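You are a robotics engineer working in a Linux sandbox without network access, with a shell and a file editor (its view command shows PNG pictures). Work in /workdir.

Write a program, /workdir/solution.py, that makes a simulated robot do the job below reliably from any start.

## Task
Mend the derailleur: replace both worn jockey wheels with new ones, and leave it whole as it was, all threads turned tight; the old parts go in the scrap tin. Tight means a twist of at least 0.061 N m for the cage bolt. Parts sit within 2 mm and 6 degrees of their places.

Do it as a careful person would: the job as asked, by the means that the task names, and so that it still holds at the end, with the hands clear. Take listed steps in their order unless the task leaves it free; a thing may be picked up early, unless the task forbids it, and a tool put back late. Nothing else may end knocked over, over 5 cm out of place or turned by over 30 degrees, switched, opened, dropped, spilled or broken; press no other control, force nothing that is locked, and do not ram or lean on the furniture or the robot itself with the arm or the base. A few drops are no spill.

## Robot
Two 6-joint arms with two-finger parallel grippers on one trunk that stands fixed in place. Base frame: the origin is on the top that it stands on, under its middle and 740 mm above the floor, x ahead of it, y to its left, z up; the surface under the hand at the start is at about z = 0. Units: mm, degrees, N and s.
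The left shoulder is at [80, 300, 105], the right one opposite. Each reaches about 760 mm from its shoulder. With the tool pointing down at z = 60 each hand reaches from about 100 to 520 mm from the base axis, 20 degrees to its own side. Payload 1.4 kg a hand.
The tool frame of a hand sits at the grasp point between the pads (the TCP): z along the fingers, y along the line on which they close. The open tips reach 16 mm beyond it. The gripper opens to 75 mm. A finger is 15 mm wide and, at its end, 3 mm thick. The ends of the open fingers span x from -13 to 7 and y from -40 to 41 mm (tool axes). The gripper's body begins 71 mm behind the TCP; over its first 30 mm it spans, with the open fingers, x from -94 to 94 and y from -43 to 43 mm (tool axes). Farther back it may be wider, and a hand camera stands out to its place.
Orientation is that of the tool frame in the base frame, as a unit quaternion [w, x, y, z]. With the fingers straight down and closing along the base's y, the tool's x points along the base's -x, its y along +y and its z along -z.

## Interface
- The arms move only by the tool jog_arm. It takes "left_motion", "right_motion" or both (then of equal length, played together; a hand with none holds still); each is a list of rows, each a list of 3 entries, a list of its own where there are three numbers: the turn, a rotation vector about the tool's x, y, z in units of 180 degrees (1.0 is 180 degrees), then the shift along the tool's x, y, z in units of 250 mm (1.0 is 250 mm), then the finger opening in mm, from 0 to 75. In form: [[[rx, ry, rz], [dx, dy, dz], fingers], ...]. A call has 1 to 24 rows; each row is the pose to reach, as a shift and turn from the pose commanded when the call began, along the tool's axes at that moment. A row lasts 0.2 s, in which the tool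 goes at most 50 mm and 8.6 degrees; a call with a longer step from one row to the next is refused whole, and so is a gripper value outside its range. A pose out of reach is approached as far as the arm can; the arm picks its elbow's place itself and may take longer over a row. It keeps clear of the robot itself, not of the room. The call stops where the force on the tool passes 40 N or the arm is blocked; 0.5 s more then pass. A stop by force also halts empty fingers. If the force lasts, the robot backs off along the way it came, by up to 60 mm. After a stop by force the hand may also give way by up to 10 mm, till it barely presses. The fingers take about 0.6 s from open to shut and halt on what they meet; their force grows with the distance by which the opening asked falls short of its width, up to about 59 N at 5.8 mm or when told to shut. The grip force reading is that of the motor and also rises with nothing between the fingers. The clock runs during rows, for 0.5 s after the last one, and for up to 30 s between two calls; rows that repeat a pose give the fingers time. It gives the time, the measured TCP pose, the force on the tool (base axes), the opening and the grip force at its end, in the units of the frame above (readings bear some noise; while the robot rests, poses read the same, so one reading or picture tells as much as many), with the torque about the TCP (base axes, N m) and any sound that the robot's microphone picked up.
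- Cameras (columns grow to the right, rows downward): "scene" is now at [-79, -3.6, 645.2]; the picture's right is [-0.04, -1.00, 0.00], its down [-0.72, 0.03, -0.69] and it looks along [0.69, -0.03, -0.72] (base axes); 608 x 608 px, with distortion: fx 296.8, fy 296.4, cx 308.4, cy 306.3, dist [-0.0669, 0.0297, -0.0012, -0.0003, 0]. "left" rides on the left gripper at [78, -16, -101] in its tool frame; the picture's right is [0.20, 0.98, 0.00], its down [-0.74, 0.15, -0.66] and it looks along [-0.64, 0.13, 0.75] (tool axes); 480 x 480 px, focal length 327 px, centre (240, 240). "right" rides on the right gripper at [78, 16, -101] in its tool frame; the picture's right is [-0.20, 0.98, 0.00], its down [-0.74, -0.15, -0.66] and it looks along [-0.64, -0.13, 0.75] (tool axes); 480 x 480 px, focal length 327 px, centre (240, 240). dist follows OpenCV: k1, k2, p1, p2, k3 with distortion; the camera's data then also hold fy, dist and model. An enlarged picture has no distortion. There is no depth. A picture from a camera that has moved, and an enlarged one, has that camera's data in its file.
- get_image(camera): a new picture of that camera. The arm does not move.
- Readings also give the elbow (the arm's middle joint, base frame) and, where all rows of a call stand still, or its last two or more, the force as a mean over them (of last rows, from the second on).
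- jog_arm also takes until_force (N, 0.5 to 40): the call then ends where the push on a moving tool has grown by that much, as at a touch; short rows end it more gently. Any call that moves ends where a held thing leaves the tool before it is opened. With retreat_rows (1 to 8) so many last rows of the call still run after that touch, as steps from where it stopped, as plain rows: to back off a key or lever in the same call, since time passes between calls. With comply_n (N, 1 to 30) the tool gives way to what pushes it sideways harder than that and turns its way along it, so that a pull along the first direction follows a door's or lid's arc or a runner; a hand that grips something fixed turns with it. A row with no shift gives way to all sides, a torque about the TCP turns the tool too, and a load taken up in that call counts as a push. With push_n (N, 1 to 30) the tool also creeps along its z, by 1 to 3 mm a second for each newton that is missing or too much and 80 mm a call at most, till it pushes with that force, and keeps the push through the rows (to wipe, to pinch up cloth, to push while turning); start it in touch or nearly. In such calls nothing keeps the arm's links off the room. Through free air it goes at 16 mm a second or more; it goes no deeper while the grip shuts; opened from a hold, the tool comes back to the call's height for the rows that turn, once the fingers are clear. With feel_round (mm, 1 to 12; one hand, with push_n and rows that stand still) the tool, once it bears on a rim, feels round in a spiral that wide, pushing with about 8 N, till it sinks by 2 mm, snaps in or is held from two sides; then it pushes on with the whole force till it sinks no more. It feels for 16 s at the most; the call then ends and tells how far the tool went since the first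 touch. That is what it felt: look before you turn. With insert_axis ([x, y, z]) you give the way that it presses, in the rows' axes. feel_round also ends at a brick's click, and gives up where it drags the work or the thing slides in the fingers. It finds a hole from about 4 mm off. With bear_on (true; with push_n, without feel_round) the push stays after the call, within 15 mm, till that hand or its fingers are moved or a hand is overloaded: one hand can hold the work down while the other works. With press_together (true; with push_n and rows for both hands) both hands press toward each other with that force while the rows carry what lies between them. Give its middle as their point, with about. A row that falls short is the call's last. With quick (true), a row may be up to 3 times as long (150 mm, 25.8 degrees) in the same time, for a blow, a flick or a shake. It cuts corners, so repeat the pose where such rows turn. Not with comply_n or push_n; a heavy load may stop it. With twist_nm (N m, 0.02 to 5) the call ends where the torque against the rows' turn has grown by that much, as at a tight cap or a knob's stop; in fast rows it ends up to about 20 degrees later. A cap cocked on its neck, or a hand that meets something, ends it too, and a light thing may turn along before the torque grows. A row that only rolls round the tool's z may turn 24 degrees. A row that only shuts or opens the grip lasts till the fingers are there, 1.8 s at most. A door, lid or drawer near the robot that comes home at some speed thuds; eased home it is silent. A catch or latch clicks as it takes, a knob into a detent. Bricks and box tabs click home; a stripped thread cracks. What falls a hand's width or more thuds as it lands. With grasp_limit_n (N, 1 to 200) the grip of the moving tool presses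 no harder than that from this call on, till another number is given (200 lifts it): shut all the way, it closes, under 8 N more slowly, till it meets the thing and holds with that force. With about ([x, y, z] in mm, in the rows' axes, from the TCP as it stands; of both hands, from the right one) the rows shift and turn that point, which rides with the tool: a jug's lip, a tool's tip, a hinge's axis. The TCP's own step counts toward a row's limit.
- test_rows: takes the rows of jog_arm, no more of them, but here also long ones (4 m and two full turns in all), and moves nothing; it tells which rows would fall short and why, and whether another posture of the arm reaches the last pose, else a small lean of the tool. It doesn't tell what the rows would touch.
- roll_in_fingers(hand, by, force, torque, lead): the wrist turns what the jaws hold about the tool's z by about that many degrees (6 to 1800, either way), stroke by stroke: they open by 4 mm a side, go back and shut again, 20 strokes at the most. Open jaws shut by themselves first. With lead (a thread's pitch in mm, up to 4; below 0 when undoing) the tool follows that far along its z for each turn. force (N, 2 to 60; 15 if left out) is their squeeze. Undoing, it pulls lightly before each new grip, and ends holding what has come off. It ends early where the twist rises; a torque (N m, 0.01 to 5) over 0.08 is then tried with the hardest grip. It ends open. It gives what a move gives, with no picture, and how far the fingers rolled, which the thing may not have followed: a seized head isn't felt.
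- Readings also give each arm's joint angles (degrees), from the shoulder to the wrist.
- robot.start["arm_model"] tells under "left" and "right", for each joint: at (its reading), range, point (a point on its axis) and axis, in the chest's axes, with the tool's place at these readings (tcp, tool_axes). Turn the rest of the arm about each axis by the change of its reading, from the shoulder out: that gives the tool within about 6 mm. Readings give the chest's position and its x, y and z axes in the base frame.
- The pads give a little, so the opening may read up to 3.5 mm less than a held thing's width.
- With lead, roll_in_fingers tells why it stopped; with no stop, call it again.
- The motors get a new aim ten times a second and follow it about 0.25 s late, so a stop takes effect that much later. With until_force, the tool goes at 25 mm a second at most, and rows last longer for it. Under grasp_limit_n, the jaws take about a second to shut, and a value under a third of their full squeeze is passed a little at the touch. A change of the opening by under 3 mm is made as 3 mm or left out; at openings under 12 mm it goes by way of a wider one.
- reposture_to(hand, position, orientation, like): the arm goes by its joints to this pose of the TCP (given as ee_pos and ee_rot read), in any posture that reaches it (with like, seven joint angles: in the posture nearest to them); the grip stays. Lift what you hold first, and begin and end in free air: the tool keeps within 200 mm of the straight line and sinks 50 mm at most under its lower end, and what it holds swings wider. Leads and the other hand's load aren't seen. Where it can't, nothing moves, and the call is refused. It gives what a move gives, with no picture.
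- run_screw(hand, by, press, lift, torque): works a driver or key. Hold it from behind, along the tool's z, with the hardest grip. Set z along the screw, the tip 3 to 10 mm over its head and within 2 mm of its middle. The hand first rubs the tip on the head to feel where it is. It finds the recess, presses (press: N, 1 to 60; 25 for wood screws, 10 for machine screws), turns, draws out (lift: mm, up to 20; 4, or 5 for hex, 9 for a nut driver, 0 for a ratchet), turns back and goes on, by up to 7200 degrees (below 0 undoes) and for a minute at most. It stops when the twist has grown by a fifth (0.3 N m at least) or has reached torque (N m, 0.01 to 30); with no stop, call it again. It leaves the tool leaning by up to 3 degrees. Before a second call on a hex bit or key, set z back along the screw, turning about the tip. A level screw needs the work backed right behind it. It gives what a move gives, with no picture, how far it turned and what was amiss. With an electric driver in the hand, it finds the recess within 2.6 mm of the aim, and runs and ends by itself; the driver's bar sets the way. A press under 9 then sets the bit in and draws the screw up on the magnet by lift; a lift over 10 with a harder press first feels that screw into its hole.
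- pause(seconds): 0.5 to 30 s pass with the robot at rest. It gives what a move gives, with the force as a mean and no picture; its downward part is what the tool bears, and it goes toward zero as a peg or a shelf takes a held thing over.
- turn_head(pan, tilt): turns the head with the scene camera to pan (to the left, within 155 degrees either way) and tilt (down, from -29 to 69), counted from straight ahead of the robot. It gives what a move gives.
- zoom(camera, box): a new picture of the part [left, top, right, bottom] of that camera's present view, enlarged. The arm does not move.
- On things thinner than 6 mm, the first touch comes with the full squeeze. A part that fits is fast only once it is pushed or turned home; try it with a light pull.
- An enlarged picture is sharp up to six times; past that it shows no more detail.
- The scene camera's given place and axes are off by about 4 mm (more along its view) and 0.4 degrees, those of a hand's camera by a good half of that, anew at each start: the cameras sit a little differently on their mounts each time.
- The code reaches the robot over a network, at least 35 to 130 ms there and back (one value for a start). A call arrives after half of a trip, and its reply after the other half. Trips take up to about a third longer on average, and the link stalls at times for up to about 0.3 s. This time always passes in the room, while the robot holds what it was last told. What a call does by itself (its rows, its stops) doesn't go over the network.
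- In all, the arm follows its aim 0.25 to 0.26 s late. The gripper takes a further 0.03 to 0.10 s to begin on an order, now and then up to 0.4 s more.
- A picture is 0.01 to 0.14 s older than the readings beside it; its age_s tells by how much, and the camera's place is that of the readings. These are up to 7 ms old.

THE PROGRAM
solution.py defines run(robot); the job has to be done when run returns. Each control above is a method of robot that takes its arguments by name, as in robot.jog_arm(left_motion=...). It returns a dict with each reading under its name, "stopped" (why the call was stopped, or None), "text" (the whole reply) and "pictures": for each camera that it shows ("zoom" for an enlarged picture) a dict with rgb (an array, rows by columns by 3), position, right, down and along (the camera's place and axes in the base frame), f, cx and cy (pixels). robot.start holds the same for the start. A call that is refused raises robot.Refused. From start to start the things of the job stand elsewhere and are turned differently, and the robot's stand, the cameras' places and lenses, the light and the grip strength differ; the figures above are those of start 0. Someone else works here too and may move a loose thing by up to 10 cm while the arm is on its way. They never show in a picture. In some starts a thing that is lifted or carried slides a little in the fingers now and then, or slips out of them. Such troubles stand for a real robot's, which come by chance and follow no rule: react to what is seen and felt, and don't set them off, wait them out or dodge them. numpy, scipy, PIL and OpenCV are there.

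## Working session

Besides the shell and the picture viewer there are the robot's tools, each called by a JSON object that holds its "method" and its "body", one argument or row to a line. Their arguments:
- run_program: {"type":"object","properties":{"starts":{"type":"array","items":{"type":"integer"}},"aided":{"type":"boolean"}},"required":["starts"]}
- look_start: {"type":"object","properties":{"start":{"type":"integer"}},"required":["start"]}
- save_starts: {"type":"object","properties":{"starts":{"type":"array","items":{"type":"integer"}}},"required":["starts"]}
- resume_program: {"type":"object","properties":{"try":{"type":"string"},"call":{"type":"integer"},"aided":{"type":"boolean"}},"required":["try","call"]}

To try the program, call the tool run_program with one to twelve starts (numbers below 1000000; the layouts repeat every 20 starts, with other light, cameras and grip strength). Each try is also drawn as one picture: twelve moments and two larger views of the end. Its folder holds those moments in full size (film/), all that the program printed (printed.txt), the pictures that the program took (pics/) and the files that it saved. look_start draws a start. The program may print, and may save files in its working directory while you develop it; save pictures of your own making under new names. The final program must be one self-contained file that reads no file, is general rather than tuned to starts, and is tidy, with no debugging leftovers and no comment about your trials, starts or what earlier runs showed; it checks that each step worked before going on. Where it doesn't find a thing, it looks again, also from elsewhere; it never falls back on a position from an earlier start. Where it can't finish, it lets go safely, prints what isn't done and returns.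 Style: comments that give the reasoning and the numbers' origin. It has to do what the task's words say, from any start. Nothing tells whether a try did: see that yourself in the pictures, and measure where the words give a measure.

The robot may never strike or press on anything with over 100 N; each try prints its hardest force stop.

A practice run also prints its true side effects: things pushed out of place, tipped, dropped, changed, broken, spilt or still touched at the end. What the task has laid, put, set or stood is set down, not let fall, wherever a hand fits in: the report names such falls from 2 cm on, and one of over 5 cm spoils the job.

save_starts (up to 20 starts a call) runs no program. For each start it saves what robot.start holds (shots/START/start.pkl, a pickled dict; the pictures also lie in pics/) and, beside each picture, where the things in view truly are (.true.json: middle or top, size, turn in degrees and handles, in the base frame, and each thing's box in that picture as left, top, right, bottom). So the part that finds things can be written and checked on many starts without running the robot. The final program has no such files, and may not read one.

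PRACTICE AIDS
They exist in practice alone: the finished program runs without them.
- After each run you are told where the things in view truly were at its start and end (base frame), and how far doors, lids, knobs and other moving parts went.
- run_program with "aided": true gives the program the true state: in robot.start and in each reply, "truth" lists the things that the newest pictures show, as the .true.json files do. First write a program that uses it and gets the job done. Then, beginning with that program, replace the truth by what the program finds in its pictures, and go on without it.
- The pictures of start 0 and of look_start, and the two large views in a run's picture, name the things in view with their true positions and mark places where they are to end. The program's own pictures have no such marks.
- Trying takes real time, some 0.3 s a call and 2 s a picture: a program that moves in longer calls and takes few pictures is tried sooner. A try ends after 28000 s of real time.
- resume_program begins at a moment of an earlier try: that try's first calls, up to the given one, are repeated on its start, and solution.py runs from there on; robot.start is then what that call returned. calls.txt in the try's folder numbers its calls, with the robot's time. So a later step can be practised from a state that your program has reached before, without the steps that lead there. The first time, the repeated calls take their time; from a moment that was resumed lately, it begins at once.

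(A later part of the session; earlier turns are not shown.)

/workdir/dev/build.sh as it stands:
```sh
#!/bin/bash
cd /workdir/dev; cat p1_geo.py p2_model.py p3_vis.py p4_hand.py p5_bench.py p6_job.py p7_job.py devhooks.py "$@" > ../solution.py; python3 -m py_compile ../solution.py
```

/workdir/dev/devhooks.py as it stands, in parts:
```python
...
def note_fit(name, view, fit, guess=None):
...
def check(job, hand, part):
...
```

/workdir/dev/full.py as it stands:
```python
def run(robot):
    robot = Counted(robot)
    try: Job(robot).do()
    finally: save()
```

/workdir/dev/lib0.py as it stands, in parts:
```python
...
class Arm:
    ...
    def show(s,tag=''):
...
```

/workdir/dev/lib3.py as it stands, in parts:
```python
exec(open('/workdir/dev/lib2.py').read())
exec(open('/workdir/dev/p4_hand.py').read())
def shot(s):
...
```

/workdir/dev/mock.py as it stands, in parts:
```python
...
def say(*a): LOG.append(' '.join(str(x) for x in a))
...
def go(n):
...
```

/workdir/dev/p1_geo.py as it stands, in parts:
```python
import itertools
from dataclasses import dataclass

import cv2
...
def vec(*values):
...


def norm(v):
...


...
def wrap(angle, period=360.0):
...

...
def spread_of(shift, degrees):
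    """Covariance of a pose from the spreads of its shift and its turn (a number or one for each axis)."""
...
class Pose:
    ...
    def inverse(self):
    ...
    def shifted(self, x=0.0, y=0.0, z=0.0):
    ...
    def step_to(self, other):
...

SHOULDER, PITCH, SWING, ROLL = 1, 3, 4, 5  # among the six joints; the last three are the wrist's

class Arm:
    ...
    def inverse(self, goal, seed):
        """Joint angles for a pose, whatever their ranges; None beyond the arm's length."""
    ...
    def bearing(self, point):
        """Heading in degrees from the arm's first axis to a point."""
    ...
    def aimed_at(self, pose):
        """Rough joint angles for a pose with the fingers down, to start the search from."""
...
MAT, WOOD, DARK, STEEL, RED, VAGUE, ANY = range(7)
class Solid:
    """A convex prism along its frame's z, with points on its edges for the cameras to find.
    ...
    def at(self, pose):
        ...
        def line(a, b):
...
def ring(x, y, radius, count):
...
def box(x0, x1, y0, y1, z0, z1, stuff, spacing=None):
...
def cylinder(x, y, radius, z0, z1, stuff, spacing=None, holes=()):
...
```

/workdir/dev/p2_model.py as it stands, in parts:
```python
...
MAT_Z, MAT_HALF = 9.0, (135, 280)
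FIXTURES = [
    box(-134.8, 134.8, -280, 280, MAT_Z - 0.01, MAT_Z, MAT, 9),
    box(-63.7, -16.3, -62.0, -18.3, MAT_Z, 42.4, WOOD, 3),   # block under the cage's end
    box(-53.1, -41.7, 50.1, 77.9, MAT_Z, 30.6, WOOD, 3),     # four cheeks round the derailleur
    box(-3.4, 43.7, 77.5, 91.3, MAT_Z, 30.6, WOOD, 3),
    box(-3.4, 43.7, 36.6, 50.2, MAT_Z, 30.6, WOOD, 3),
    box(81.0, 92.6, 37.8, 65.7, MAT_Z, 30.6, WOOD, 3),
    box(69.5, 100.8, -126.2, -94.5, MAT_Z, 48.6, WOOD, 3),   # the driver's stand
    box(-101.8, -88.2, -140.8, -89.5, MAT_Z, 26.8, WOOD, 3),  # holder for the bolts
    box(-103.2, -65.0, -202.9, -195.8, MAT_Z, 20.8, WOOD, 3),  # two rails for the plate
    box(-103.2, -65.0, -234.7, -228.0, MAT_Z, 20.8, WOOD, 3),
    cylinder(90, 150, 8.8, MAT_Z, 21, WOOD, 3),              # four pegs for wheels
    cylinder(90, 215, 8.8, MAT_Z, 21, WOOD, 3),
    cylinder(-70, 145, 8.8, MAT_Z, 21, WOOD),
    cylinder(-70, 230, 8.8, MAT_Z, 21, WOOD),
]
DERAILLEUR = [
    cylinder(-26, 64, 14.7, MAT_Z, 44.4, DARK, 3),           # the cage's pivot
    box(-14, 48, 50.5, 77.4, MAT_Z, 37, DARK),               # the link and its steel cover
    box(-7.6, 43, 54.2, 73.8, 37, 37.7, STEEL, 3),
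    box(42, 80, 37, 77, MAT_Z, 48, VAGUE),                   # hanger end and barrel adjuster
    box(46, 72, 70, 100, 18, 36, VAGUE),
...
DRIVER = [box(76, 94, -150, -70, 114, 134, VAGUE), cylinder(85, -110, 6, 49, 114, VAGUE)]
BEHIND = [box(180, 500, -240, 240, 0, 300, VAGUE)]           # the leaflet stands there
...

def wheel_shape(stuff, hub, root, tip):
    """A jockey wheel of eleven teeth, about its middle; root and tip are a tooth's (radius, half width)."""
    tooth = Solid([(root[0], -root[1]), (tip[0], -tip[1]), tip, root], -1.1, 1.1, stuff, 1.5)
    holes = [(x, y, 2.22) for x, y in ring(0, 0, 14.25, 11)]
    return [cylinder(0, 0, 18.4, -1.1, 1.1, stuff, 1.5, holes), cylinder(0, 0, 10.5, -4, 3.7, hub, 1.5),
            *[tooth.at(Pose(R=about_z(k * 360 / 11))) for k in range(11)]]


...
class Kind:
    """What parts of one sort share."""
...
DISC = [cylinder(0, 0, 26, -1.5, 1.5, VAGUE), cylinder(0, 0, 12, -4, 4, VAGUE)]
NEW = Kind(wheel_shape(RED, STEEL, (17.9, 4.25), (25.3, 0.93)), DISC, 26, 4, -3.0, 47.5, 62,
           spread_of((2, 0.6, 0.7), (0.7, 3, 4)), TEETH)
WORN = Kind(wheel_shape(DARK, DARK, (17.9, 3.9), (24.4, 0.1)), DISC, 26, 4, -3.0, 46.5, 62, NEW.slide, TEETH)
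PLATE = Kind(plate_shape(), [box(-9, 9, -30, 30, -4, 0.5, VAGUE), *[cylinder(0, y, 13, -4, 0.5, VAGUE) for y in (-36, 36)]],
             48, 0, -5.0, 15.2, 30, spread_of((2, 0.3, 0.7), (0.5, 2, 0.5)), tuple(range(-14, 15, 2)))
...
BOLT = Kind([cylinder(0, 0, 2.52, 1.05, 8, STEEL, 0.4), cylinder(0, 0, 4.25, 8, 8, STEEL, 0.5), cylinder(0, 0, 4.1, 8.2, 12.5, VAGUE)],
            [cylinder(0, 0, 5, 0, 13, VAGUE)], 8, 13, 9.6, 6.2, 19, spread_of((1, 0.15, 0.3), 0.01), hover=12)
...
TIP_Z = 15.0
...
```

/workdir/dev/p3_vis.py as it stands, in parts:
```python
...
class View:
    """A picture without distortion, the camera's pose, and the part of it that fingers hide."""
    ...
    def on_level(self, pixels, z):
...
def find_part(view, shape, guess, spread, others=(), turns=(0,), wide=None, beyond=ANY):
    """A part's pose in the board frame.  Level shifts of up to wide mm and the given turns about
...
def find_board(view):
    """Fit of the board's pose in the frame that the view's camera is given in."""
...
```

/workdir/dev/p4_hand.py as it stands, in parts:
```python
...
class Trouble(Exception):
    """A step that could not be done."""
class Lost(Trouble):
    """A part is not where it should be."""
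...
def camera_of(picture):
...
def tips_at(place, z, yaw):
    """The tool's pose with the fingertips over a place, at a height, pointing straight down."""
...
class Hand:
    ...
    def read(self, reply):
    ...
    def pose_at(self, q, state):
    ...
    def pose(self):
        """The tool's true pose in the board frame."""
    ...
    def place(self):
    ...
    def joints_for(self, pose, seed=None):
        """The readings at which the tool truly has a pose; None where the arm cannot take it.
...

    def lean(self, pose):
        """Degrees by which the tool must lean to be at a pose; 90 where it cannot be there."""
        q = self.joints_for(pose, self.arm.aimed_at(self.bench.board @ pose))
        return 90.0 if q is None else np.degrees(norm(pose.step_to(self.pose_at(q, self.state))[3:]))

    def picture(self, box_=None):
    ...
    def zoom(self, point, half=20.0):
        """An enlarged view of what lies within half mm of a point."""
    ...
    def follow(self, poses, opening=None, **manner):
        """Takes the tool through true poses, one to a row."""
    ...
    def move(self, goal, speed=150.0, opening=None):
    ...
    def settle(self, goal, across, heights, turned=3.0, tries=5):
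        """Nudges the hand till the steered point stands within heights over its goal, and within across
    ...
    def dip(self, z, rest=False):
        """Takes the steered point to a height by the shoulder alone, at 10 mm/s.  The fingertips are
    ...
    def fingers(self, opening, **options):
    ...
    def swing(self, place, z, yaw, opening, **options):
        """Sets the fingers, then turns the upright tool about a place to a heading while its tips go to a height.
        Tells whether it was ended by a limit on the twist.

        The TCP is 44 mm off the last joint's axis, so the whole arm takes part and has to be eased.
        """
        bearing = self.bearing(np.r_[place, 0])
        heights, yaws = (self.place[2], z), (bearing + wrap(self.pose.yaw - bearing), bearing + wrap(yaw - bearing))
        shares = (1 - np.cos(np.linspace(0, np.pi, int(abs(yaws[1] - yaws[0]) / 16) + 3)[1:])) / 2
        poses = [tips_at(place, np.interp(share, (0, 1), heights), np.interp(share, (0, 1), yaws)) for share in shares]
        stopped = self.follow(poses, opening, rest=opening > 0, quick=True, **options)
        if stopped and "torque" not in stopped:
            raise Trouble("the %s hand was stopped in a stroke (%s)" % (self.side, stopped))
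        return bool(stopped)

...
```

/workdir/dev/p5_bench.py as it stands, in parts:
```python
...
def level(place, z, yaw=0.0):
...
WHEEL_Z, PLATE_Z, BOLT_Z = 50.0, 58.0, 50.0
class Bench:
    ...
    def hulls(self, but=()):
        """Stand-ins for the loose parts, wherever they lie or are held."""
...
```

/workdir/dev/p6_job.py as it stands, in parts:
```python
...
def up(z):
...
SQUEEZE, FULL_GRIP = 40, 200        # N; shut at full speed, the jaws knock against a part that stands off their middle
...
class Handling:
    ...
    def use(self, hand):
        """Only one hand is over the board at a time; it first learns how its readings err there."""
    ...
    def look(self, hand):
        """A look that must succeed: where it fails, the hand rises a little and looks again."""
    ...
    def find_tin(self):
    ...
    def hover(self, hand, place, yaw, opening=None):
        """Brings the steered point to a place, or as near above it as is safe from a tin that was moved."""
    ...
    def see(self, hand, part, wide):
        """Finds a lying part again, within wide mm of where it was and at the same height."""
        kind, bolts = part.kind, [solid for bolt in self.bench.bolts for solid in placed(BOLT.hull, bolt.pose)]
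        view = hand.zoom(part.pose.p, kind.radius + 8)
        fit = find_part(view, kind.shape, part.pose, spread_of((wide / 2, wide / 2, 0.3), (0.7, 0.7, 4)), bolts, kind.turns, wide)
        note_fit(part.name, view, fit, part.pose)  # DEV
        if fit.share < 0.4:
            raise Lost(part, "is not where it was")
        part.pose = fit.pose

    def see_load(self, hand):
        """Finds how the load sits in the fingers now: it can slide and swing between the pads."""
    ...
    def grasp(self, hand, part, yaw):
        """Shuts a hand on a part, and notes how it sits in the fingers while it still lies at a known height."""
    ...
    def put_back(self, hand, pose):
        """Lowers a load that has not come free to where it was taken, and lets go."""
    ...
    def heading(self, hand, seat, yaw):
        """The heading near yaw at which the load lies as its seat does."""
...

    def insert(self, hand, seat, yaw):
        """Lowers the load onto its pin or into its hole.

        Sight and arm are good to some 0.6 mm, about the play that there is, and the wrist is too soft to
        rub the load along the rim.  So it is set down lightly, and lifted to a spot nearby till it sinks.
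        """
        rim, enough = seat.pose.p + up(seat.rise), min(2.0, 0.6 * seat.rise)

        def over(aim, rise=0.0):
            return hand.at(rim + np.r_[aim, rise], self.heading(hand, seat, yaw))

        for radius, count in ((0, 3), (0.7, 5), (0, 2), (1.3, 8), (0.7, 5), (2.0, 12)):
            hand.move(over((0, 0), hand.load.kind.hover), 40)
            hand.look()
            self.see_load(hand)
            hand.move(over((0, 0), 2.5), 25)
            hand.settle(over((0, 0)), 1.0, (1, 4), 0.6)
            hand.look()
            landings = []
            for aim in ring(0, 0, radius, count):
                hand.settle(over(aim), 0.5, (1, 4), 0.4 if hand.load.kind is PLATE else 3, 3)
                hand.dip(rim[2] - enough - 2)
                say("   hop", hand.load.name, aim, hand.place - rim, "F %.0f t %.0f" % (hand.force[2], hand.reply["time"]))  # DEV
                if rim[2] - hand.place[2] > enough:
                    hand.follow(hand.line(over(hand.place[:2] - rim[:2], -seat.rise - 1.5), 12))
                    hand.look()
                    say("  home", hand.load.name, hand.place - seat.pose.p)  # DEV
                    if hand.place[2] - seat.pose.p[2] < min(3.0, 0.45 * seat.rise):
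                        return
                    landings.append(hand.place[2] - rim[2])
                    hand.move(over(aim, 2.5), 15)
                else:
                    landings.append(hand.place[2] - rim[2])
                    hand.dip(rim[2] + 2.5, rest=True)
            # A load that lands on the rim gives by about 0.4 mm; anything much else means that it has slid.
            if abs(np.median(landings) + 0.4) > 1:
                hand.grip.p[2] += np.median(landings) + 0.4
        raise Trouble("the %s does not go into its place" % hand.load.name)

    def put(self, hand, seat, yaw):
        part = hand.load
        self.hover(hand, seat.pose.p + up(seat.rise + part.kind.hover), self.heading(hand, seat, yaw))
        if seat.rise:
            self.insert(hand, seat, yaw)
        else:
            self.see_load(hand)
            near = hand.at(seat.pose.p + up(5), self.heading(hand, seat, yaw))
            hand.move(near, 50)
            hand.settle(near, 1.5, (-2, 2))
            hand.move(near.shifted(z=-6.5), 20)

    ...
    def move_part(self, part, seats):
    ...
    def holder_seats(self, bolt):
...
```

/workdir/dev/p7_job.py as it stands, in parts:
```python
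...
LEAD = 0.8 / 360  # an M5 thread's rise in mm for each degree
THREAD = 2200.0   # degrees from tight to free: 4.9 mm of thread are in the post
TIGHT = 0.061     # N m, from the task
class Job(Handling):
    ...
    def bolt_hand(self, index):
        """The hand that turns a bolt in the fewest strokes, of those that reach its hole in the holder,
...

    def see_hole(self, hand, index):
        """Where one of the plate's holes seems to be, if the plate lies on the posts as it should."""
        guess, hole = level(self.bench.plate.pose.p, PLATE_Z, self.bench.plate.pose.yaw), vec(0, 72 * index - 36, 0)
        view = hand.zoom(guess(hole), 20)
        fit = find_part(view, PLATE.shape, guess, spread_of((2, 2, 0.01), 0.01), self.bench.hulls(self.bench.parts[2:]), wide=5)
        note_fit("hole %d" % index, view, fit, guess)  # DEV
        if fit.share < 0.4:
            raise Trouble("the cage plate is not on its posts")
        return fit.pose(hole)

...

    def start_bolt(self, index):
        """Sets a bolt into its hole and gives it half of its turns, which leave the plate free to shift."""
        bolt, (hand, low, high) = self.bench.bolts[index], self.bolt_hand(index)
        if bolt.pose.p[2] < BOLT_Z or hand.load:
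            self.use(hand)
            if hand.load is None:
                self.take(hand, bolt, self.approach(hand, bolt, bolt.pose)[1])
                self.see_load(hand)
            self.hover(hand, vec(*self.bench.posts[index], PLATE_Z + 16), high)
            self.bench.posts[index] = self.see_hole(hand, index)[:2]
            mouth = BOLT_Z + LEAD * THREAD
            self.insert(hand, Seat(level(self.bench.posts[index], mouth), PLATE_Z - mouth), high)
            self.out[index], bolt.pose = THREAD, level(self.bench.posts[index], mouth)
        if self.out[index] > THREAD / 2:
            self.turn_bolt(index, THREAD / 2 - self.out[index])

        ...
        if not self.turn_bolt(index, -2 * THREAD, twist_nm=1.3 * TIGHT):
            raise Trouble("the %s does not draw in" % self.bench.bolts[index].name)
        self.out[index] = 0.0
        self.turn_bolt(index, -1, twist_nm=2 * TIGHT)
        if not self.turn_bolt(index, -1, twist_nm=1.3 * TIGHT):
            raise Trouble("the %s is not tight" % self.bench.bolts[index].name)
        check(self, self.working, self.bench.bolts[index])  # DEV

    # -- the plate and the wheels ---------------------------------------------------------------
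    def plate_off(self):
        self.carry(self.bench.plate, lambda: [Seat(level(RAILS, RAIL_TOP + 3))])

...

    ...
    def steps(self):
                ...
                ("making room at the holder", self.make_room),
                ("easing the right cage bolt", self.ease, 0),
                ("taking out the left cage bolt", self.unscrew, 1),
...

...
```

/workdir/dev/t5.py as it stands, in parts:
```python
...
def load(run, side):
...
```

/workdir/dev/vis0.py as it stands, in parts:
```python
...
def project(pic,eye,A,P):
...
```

```bash
cd /workdir/dev; mkdir -p bak2; cp p*.py devhooks.py bak2/; python3 - <<'E'
import re
def sub(f,a,b,n=1):
    s=open(f).read(); assert s.count(a)>=1,(f,a); assert n!=1 or s.count(a)==1,(f,a,s.count(a)); open(f,'w').write(s.replace(a,b))
s=open('p2_model.py').read()
i,j=s.index('FIXTURES = ['),s.index('    box(42, 80, 37, 77')
s=s[:i]+'''FIXTURES = [
    box(-134.45, 134.25, -279.8, 279.8, -2, MAT_Z, MAT, 6),  # the mat; its shadow makes its side seem 2 mm taller
    box(-63.8, -16.1, -61.9, -18.6, MAT_Z, 42.4, WOOD, 3),   # block under the cage's end
    box(-53.2, -41.9, 50.2, 77.7, MAT_Z, 30.5, WOOD, 3),     # four cheeks round the derailleur
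    box(-3.4, 43.7, 77.5, 91.3, MAT_Z, 30.5, WOOD, 3),
    box(-3.4, 43.7, 36.6, 50.0, MAT_Z, 30.5, WOOD, 3),
    box(81.0, 92.3, 37.9, 65.7, MAT_Z, 30.5, WOOD, 3),
    box(69.6, 100.8, -126.2, -94.4, MAT_Z, 48.6, WOOD, 3),   # the driver's stand
    box(-101.9, -88.0, -141.1, -89.6, MAT_Z, 26.6, WOOD, 3),  # holder for the bolts
    box(-103.6, -65.0, -203.2, -196.0, MAT_Z, 20.8, WOOD, 3),  # two rails for the plate
    box(-103.6, -65.0, -234.9, -227.9, MAT_Z, 20.8, WOOD, 3),
    cylinder(90, 150, 8.6, MAT_Z, 21, WOOD, 3),              # four pegs for wheels
    cylinder(90, 215, 8.6, MAT_Z, 21, WOOD, 3),
    cylinder(-70, 145, 8.6, MAT_Z, 21, WOOD),
    cylinder(-70, 230, 8.6, MAT_Z, 21, WOOD),
]
DERAILLEUR = [
    cylinder(-26, 64, 14.6, MAT_Z, 44.6, DARK, 3),           # the cage's pivot
    box(-14, 48, 50.5, 77.4, MAT_Z, 36.5, DARK),             # the link and its steel cover
    box(-7.6, 43, 53.9, 73.6, 36.5, 37.0, STEEL, 3),
'''+s[j:]
open('p2_model.py','w').write(s)
sub('p2_model.py','''def wheel_shape(stuff, hub, root, tip):
    """A jockey wheel of eleven teeth, about its middle; root and tip are a tooth's (radius, half width)."""
    tooth = Solid([(root[0], -root[1]), (tip[0], -tip[1]), tip, root], -1.1, 1.1, stuff, 1.5)
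    holes = [(x, y, 2.22) for x, y in ring(0, 0, 14.25, 11)]
    return [cylinder(0, 0, 18.4, -1.1, 1.1, stuff, 1.5, holes), cylinder(0, 0, 10.5, -4, 3.7, hub, 1.5),''','''def wheel_shape(stuff, hub, disc, hole, root, tip):
    """A jockey wheel of eleven teeth, about its middle: the radii of its disc and of the holes in that,
    and a tooth's (radius, half width) at its root and at its tip."""
    tooth = Solid([(root[0], -root[1]), (tip[0], -tip[1]), tip, root], -1.1, 1.1, stuff, 1.5)
    holes = [(x, y, hole) for x, y in ring(0, 0, 14.25, 11)]
    return [cylinder(0, 0, disc, -1.1, 1.1, stuff, 1.5, holes), cylinder(0, 0, 10.5, -4, 3.7, hub, 1.5),''')
sub('p2_model.py','NEW = Kind(wheel_shape(RED, STEEL, (17.9, 4.25), (25.3, 0.93)), DISC, 26, 4, -3.0,','NEW = Kind(wheel_shape(RED, STEEL, 18.4, 2.22, (17.9, 4.25), (25.3, 0.93)), DISC, 26, 4, -3.8,')
sub('p2_model.py','wheel_shape(DARK, DARK, (17.9, 3.9), (24.4, 0.1))','wheel_shape(DARK, DARK, 18.8, 1.95, (17.9, 3.75), (24.4, 0.1))')
sub('p1_geo.py','SHOULDER, PITCH, SWING, ROLL = 1, 3, 4, 5','SHOULDER, ELBOW, PITCH, SWING, ROLL = 1, 2, 3, 4, 5')
sub('p4_hand.py','''    def lean(self, pose):
        """Degrees by which the tool must lean to be at a pose; 90 where it cannot be there."""
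        q = self.joints_for(pose, self.arm.aimed_at(self.bench.board @ pose))
        return 90.0 if q is None else np.degrees(norm(pose.step_to(self.pose_at(q, self.state))[3:]))
''','''    def strain(self, pose):
        """How ill a pose suits the arm, in degrees by which the tool must lean there; 90 out of reach.
        An elbow bent by less than 55 degrees cannot be nudged finely, so that counts too."""
        q = self.joints_for(pose, self.arm.aimed_at(self.bench.board @ pose))
        if q is None:
            return 90.0
        return np.degrees(norm(pose.step_to(self.pose_at(q, self.state))[3:])) + 0.15 * max(0.0, 55 - q[ELBOW])
''')
for f in ('p6_job.py','p7_job.py'): sub(f,'.lean(','.strain(',0)
sub('p4_hand.py','''        bearing = self.bearing(np.r_[place, 0])
        heights, yaws = (self.place[2], z), (bearing''','''        bearing, tips = self.bearing(np.r_[place, 0]), self.pose(vec(0, 0, TIP_Z))
        heights, yaws = (tips[2], z), (bearing''')
E
cat > t38.py <<'E'
from lib3 import *
for s in range(20):
    p,T=shot(s); v=View(p,camera_of(p)); fit=find_board(v); b=next(t for t in T if 'board' in t['name'])['centre']
    print(s,fit.agreeing,round(fit.share,2),v.on_level(v.project(fit.pose.p),0.0)[0][:2]-b[:2],round(fit.pose.yaw,1),end=' | ')
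    v.camera=fit.pose.inverse()@v.camera; tin,share=find_tin(v,FIXTURES[1:]+DERAILLEUR+DRIVER+BEHIND); t=next(t for t in T if 'tin' in t['name'] and 'centre' in t and 'goal' not in t['name'])['centre']
    print(tin.p[:2]-(np.array(t[:2])-b[:2]),round(share,2))
E
python3 t38.py
```

```text
0 614 0.88 [-11.36  -6.09] 0.1 | [ 5.  -2.5] 1.46
1 661 0.92 [-8.31  0.23] -0.2 | [ 2.5 -2.5] 1.52
2 672 0.92 [-0.81 -1.48] -0.1 | [ 5. -5.] 1.48
3 690 0.95 [-2.26 -2.81] 0.0 | [ 0.  -2.5] 1.52
4 666 0.91 [ 0.86 -1.71] 0.1 | [ 2.5 -2.5] 1.53
5 671 0.91 [-6.01 -1.23] -0.2 | [ 2.5 -2.5] 1.49
6 631 0.9 [-2.14  2.99] 0.4 | [ 0.  -2.5] 1.48
7 664 0.94 [-6.63 -0.94] -0.1 | [ 2.5 -2.5] 1.49
8 653 0.89 [ 1.68 -2.97] 0.1 | [ 2.5 -2.5] 1.53
9 631 0.89 [-5.22  0.61] 0.3 | [ 2.5 -5. ] 1.49
10 649 0.88 [-3.25  5.75] 0.2 | [ 2.5 -2.5] 1.53
11 678 0.92 [-6.81  6.39] -0.1 | [ 2.5 -2.5] 1.51
12 570 0.82 [ 7.02 -6.11] 0.1 | [0. 0.] 1.3
13 562 0.81 [7.13 5.17] 0.2 | [ 2.5 -0.5] 1.35
14 595 0.85 [ 5.99 -0.25] -0.1 | [ 0. -1.] 1.38
15 564 0.82 [ 5.53 -0.63] -0.2 | [ 2.5 -2.5] 1.46
16 654 0.93 [-9.   -4.87] -0.1 | [ 0. -5.] 1.46
17 646 0.91 [-2.23  1.38] -0.2 | [ 0.  -2.5] 1.52
18 679 0.94 [11.47 -3.3 ] -0.5 | [ 5.  -2.5] 1.5
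19 678 0.92 [ 2.21 -3.73] -0.1 | [ 2.5 -2.5] 1.53
```

```bash
cd /workdir/dev; python3 - <<'E'
def sub(f,a,b,n=1):
    s=open(f).read(); assert s.count(a)>=1,(f,a); assert n!=1 or s.count(a)==1,(f,a,s.count(a)); open(f,'w').write(s.replace(a,b))
def between(f,a,b,new):
    s=open(f).read(); i=s.index(a); j=s.index(b,i); open(f,'w').write(s[:i]+new+s[j:])
between('p6_job.py','    def insert(self','    def put(self','''    def insert(self, hand, seat, yaw):
        """Lowers the load onto its pin or into its hole.

        Sight and arm are good to some 0.6 mm, more than the play that there is, and the wrist is too soft to
        rub the load along the rim.  So it is set down lightly, and lifted to a spot nearby till it sinks.
        """
        kind, rim = hand.load.kind, seat.pose.p + up(seat.rise)
        give = 0.4  # mm by which the soft arm reads too low when it bears on something
        enough = min(3.3, give + 0.45 * seat.rise)  # chamfers alone let a wheel or a bolt in by up to 2.5 mm

        def over(aim, rise=0.0):
            return hand.at(rim + np.r_[aim, rise], self.heading(hand, seat, yaw))

        def land(aim):
            """Sets the load down at a spot; how far under the rim it gets."""
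            hand.settle(over(aim), 0.5, (1, 4), 0.4 if kind is PLATE else 3, 3)
            hand.dip(rim[2] - 1.4 * enough - 1.8)
            say("   hop", hand.load.name, aim, hand.place - rim, "F %.0f t %.0f" % (hand.force[2], hand.reply["time"]))  # DEV
            return rim[2] - hand.place[2]

        for radius, count in ((0, 3), (0.7, 5), (0, 2), (1.3, 8), (0.7, 5), (2.0, 12)):
            hand.move(over((0, 0), kind.hover), 40)
            hand.look()
            self.see_load(hand)
            if seat.rise < 5:
                # One camera leaves the load's place along its line of sight open by a mm or two, which is too
                # much for so shallow a seat.  A landing well beside the hole settles it.
                hand.move(over((3.5, 0), 2.5), 25)
                hand.look()
                sight = hand.grip.p - hand.mount.p
                hand.grip.p -= (land((3.5, 0)) - give) * sight / sight[2]
                hand.dip(rim[2] + 2.5, rest=True)
            hand.move(over((0, 0), 2.5), 25)
            hand.settle(over((0, 0)), 1.0, (1, 4), 0.6)
            hand.look()
            for aim in ring(0, 0, radius, count):
                if land(aim) > enough:
                    hand.follow(hand.line(over(hand.place[:2] - rim[:2], -seat.rise - 1.5), 12))
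                    hand.look()
                    say("  home", hand.load.name, hand.place - seat.pose.p)  # DEV
                    if hand.place[2] < seat.pose.p[2] + 3:
                        return
                    break
                hand.dip(rim[2] + 2.5, rest=True)
        raise Trouble("the %s does not go into its place" % hand.load.name)

''')
sub('p6_job.py','''        if fit.share < 0.4:
            raise Lost(part, "is not where it was")''','''        if fit.share < 0.35:
            raise Lost(part, "is not where it was")''')
sub('p7_job.py','THREAD = 2200.0   # degrees from tight to free: 4.9 mm of thread are in the post','THREAD = 2165.0   # degrees from tight to free: 4.8 mm of thread are in the post')
between('p7_job.py','    def see_hole(self','    def start_bolt(self','''    def see_hole(self, hand, index, least=0.4):
        """Where one of the plate's holes seems to be, if the plate lies on the posts as it should."""
        guess, hole = level(self.bench.plate.pose.p, PLATE_Z, self.bench.plate.pose.yaw), vec(0, 72 * index - 36, 0)
        view = hand.zoom(guess(hole), 20)
        fit = find_part(view, PLATE.shape, guess, spread_of((2, 2, 0.01), 0.01), self.bench.hulls(self.bench.parts[2:]), wide=5)
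        note_fit("hole %d" % index, view, fit, guess)  # DEV
        if fit.share < least:
            raise Trouble("the cage plate is not on its posts")
        return fit.pose(hole)

    def tips_on(self, out):
        """The fingertips' height on a bolt that is so many degrees out: on its head, clear of the plate."""
        return PLATE_Z + 2.0 + 0.75 * LEAD * np.clip(out, 0, THREAD)

    def turn_bolt(self, index, degrees, **limit):
        """Turns a bolt out (or, below 0, in) stroke by stroke, and lets go.  Tells whether a limit on the twist ended it."""
        hand, low, high = self.bolt_hand(index)
        bolt, way, count = self.bench.bolts[index], np.sign(degrees), int(np.ceil(abs(degrees) / (high - low)))
        first = low if way > 0 else high
        last = first + degrees / count
        self.use(hand)
        if hand.load is None:
            self.hover(hand, vec(*self.bench.posts[index], PLATE_Z + 15), first, BOLT.opening)
            self.bench.posts[index] = self.see_hole(hand, index)[:2]
            hand.move(tips_at(self.bench.posts[index], self.tips_on(self.out[index]), first), 30)
        for stroke in range(1, count + 1):
            place = self.bench.posts[index]
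            if hand.load is None:
                hand.settle(tips_at(place, self.tips_on(self.out[index]), first), 1.5, (-0.9, 0.9), 8)
            hand.load, begin = None, hand.pose.yaw
            press = 1.0 if way < 0 and self.out[index] > THREAD / 2 else 0.0  # mm, so that the thread catches
            ended = hand.swing(place, self.tips_on(self.out[index] + last - first) - press, last, 0,
                               grasp_limit_n=FULL_GRIP, **limit)
            show(hand, "stroke %d %d" % (index, self.out[index]))  # DEV
            if abs(hand.width - BOLT.width) > 2.5:
                raise Trouble("the %s is not between the fingers" % bolt.name)
            self.out[index] += wrap(hand.pose.yaw - begin - 90 * way) + 90 * way
            bolt.pose = level(place, BOLT_Z + LEAD * np.clip(self.out[index], 0, THREAD))
            if ended or stroke == count:
                hand.fingers(BOLT.opening)
                hand.move(hand.pose.shifted(z=12), 40)
                return ended
            hand.swing(place, self.tips_on(self.out[index]), first, BOLT.opening)
            if stroke % 4 == 1 and hand.look():
                with suppress(Trouble):  # the derailleur gives way a little in its cradle
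                    self.bench.posts[index] = self.see_hole(hand, index)[:2]

    def undo(self, index, out):
        """Turns a bolt till it is about so many degrees out."""
        if self.out[index] < out - 20:
            self.turn_bolt(index, out - self.out[index])

    def lifts_free(self, hand, index):
        """Lifts a held bolt out of its hole.  A plate that came along by 5 mm would seem to lie 3.5 mm aside."""
        hand.look()
        start, before = hand.pose, self.see_hole(hand, index, 0)
        for rise in (5, 13):
            stopped = hand.move(start.shifted(z=rise), 15)
            hand.look()
            moved = norm(self.see_hole(hand, index, 0) - before)
            say("lift test %.1f, rose %.1f" % (moved, hand.pose.p[2] - start.p[2]))  # DEV
            if stopped or moved > 2:
                return False
        return hand.pose.p[2] > start.p[2] + 7

    def unscrew(self, index):
        """Undoes a bolt and stands it in the holder.  A free bolt is easily upset, so its thread is to end
        in the middle of a stroke after which the fingers keep hold of it."""
        bolt, (hand, low, high) = self.bench.bolts[index], self.bolt_hand(index)
        if bolt.pose.p[2] >= BOLT_Z and hand.load is None:
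            self.use(hand)
            self.undo(index, THREAD - (high - low) / 2)
            self.grasp(hand, bolt, low)
            hand.swing(self.bench.posts[index], hand.pose(vec(0, 0, TIP_Z))[2], high, 0)
            show(hand, "last stroke %d %d" % (index, self.out[index]))  # DEV
            self.out[index] += high - low
            start = hand.pose
            if not self.lifts_free(hand, index):
                raise self.put_back(hand, start)
        self.move_part(bolt, self.holder_seats(bolt))

''')
between('p7_job.py','        if self.out[index] > THREAD / 2:\n            self.turn_bolt(index, THREAD / 2','    # -- the plate and the wheels','''        if self.out[index] > THREAD / 2 + 20:
            self.turn_bolt(index, THREAD / 2 - self.out[index])

    def tighten(self, index):
        """Runs a bolt in till the twist rises, nips it up with twice the twist that is asked for, and then
        checks that it stands up to a third more than that.  The fingers slip before it can be stripped."""
        bolt = self.bench.bolts[index]
        self.start_bolt(index)
        if not self.turn_bolt(index, -1.5 * THREAD, twist_nm=1.3 * TIGHT):
            self.out[index], bolt.pose = THREAD, level(bolt.pose.p, BOLT_Z + LEAD * THREAD)
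            self.unscrew(index)
            raise Trouble("the thread of the %s did not catch" % bolt.name)
        say("tight at", self.out[index])  # DEV
        self.out[index] = 0.0
        self.turn_bolt(index, -120, twist_nm=2 * TIGHT)
        if not self.turn_bolt(index, -120, twist_nm=1.3 * TIGHT):
            raise Trouble("the %s is not tight" % bolt.name)
        check(self, self.working, bolt)  # DEV

''')
sub('p7_job.py','("easing the right cage bolt", self.ease, 0),','("easing the right cage bolt", self.undo, 0, THREAD / 2),')
sub('p1_geo.py','import itertools\n','import itertools\nfrom contextlib import suppress\n')
E
grep -n "def start_bolt" -A16 p7_job.py; ./build.sh full.py; (python3 mock.py 0 12 13 > /tmp/m1.txt 2>&1 &  python3 mock.py 7 14 18 > /tmp/m2.txt 2>&1; wait); cat /tmp/m1.txt /tmp/m2.txt
```

```text
148:    def start_bolt(self, index):
149-        """Sets a bolt into its hole and gives it half of its turns, which leave the plate free to shift."""
150-        bolt, (hand, low, high) = self.bench.bolts[index], self.bolt_hand(index)
151-        if bolt.pose.p[2] < BOLT_Z or hand.load:
152-            self.use(hand)
153-            if hand.load is None:
154-                self.take(hand, bolt, self.approach(hand, bolt, bolt.pose)[1])
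155-                self.see_load(hand)
156-            self.hover(hand, vec(*self.bench.posts[index], PLATE_Z + 16), high)
157-            self.bench.posts[index] = self.see_hole(hand, index)[:2]
158-            mouth = BOLT_Z + LEAD * THREAD
159-            self.insert(hand, Seat(level(self.bench.posts[index], mouth), PLATE_Z - mouth), high)
160-            self.out[index], bolt.pose = THREAD, level(self.bench.posts[index], mouth)
161-        if self.out[index] > THREAD / 2 + 20:
162-            self.turn_bolt(index, THREAD / 2 - self.out[index])
163-
164-    def tighten(self, index):
Both jockey wheels are replaced and both bolts are tight.
== layout 0 board [335. -55.   0.] tin [  45. -215.    9.] -0.0 robot time 927 cpu 67 {'tall': (11.1, 'fit_wheel(0,)'), 'tin': (8.0, 'scrap(0,)'), 'fix': (0.5, 'unscrew(1,)')}
Both jockey wheels are replaced and both bolts are tight.
== layout 12 board [ 335. -105.    0.] tin [  45. -215.    9.] -0.0 robot time 905 cpu 84 {'tall': (10.9, 'fit_wheel(0,)'), 'tin': (7.4, 'scrap(1,)'), 'fix': (0.5, 'unscrew(0,)')}
Both jockey wheels are replaced and both bolts are tight.
== layout 13 board [285. -55.   0.] tin [  -5. -127.    9.] -87.0 robot time 923 cpu 64 {'tall': (-5.1, 'prepare()'), 'tin': (8.3, 'scrap(0,)'), 'fix': (0.5, 'unscrew(1,)')}
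Both jockey wheels are replaced and both bolts are tight.
== layout 7 board [335.  45.   0.] tin [  45. -215.    9.] -0.0 robot time 958 cpu 56 {'tall': (11.1, 'fit_wheel(0,)'), 'tin': (8.1, 'scrap(1,)'), 'fix': (0.5, 'unscrew(1,)')}
Both jockey wheels are replaced and both bolts are tight.
== layout 14 board [285. -55.   0.] tin [ -10. -134.    9.] -5.0 robot time 963 cpu 78 {'tall': (-4.4, 'prepare()'), 'tin': (-1.2, 'make_room()'), 'fix': (0.5, 'unscrew(1,)')}
Both jockey wheels are replaced and both bolts are tight.
== layout 18 board [285.  -5.   0.] tin [  45. -215.    9.] -0.0 robot time 928 cpu 53 {'tall': (11.2, 'scrap(1,)'), 'tin': (8.4, 'scrap(1,)'), 'fix': (0.5, 'unscrew(0,)')}
```

```bash
cd /workdir; ls; ls dev; wc -l dev/p*.py dev/devhooks.py solution.py; ls runs | tail -12
```

```text
__pycache__
dev
pics
runs
shots
solution.py
start0
ba.pkl
ba.py
ba2.py
ba2_slab.pkl
ba2_vague.pkl
ba3.py
ba4.py
bak1
bak2
bp.py
build.sh
devhooks.py
e1.py
e10.py
e10a.py
e11.py
e12.py
e12a.py
e13.py
e14.py
e15.py
e16.py
e17.py
e18.py
e19.py
e2.py
e20.py
e3.py
e4.py
e5.py
e5b.py
e6.py
e7.py
e8.py
e9.py
fing.pkl
fing.py
full.py
kin.py
lg.sh
lib0.py
lib1.py
lib2.py
lib3.py
mock.py
mont.py
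p1_geo.py
p2_model.py
p3_vis.py
p4_hand.py
p4_old.txt
p5_bench.py
p6_job.py
p6_old.txt
p7_job.py
scenes.pkl
sends.py
t0.py
t1.pkl
t1.py
t10.py
t11.py
t12.py
t13.py
t14.py
t15.py
t16.py
t17.py
t18.py
t19.py
t2.py
t20.py
t21.py
t22.py
t23.py
t24.py
t25.py
t26.py
t27.py
t28.py
t29.py
t3.py
t30.py
t31.py
t32.py
t33.py
t34.py
t35.py
t36.py
t36_old.npy
t36_slab.npy
t36_vague.npy
t36_vague2.npy
t37.py
t38.py
t4.py
t5.py
t6.py
t7.py
t8.py
t9.py
vis0.py
   235 dev/p1_geo.py
   135 dev/p2_model.py
   290 dev/p3_vis.py
   379 dev/p4_hand.py
    75 dev/p5_bench.py
   331 dev/p6_job.py
   278 dev/p7_job.py
    84 dev/devhooks.py
  1811 solution.py
  3618 total
029_start14
029_start6
030_start12
031_start12
032_start20
032_start21
032_start26
032_start27
032_start32
032_start33
032_start34
032_start38
```

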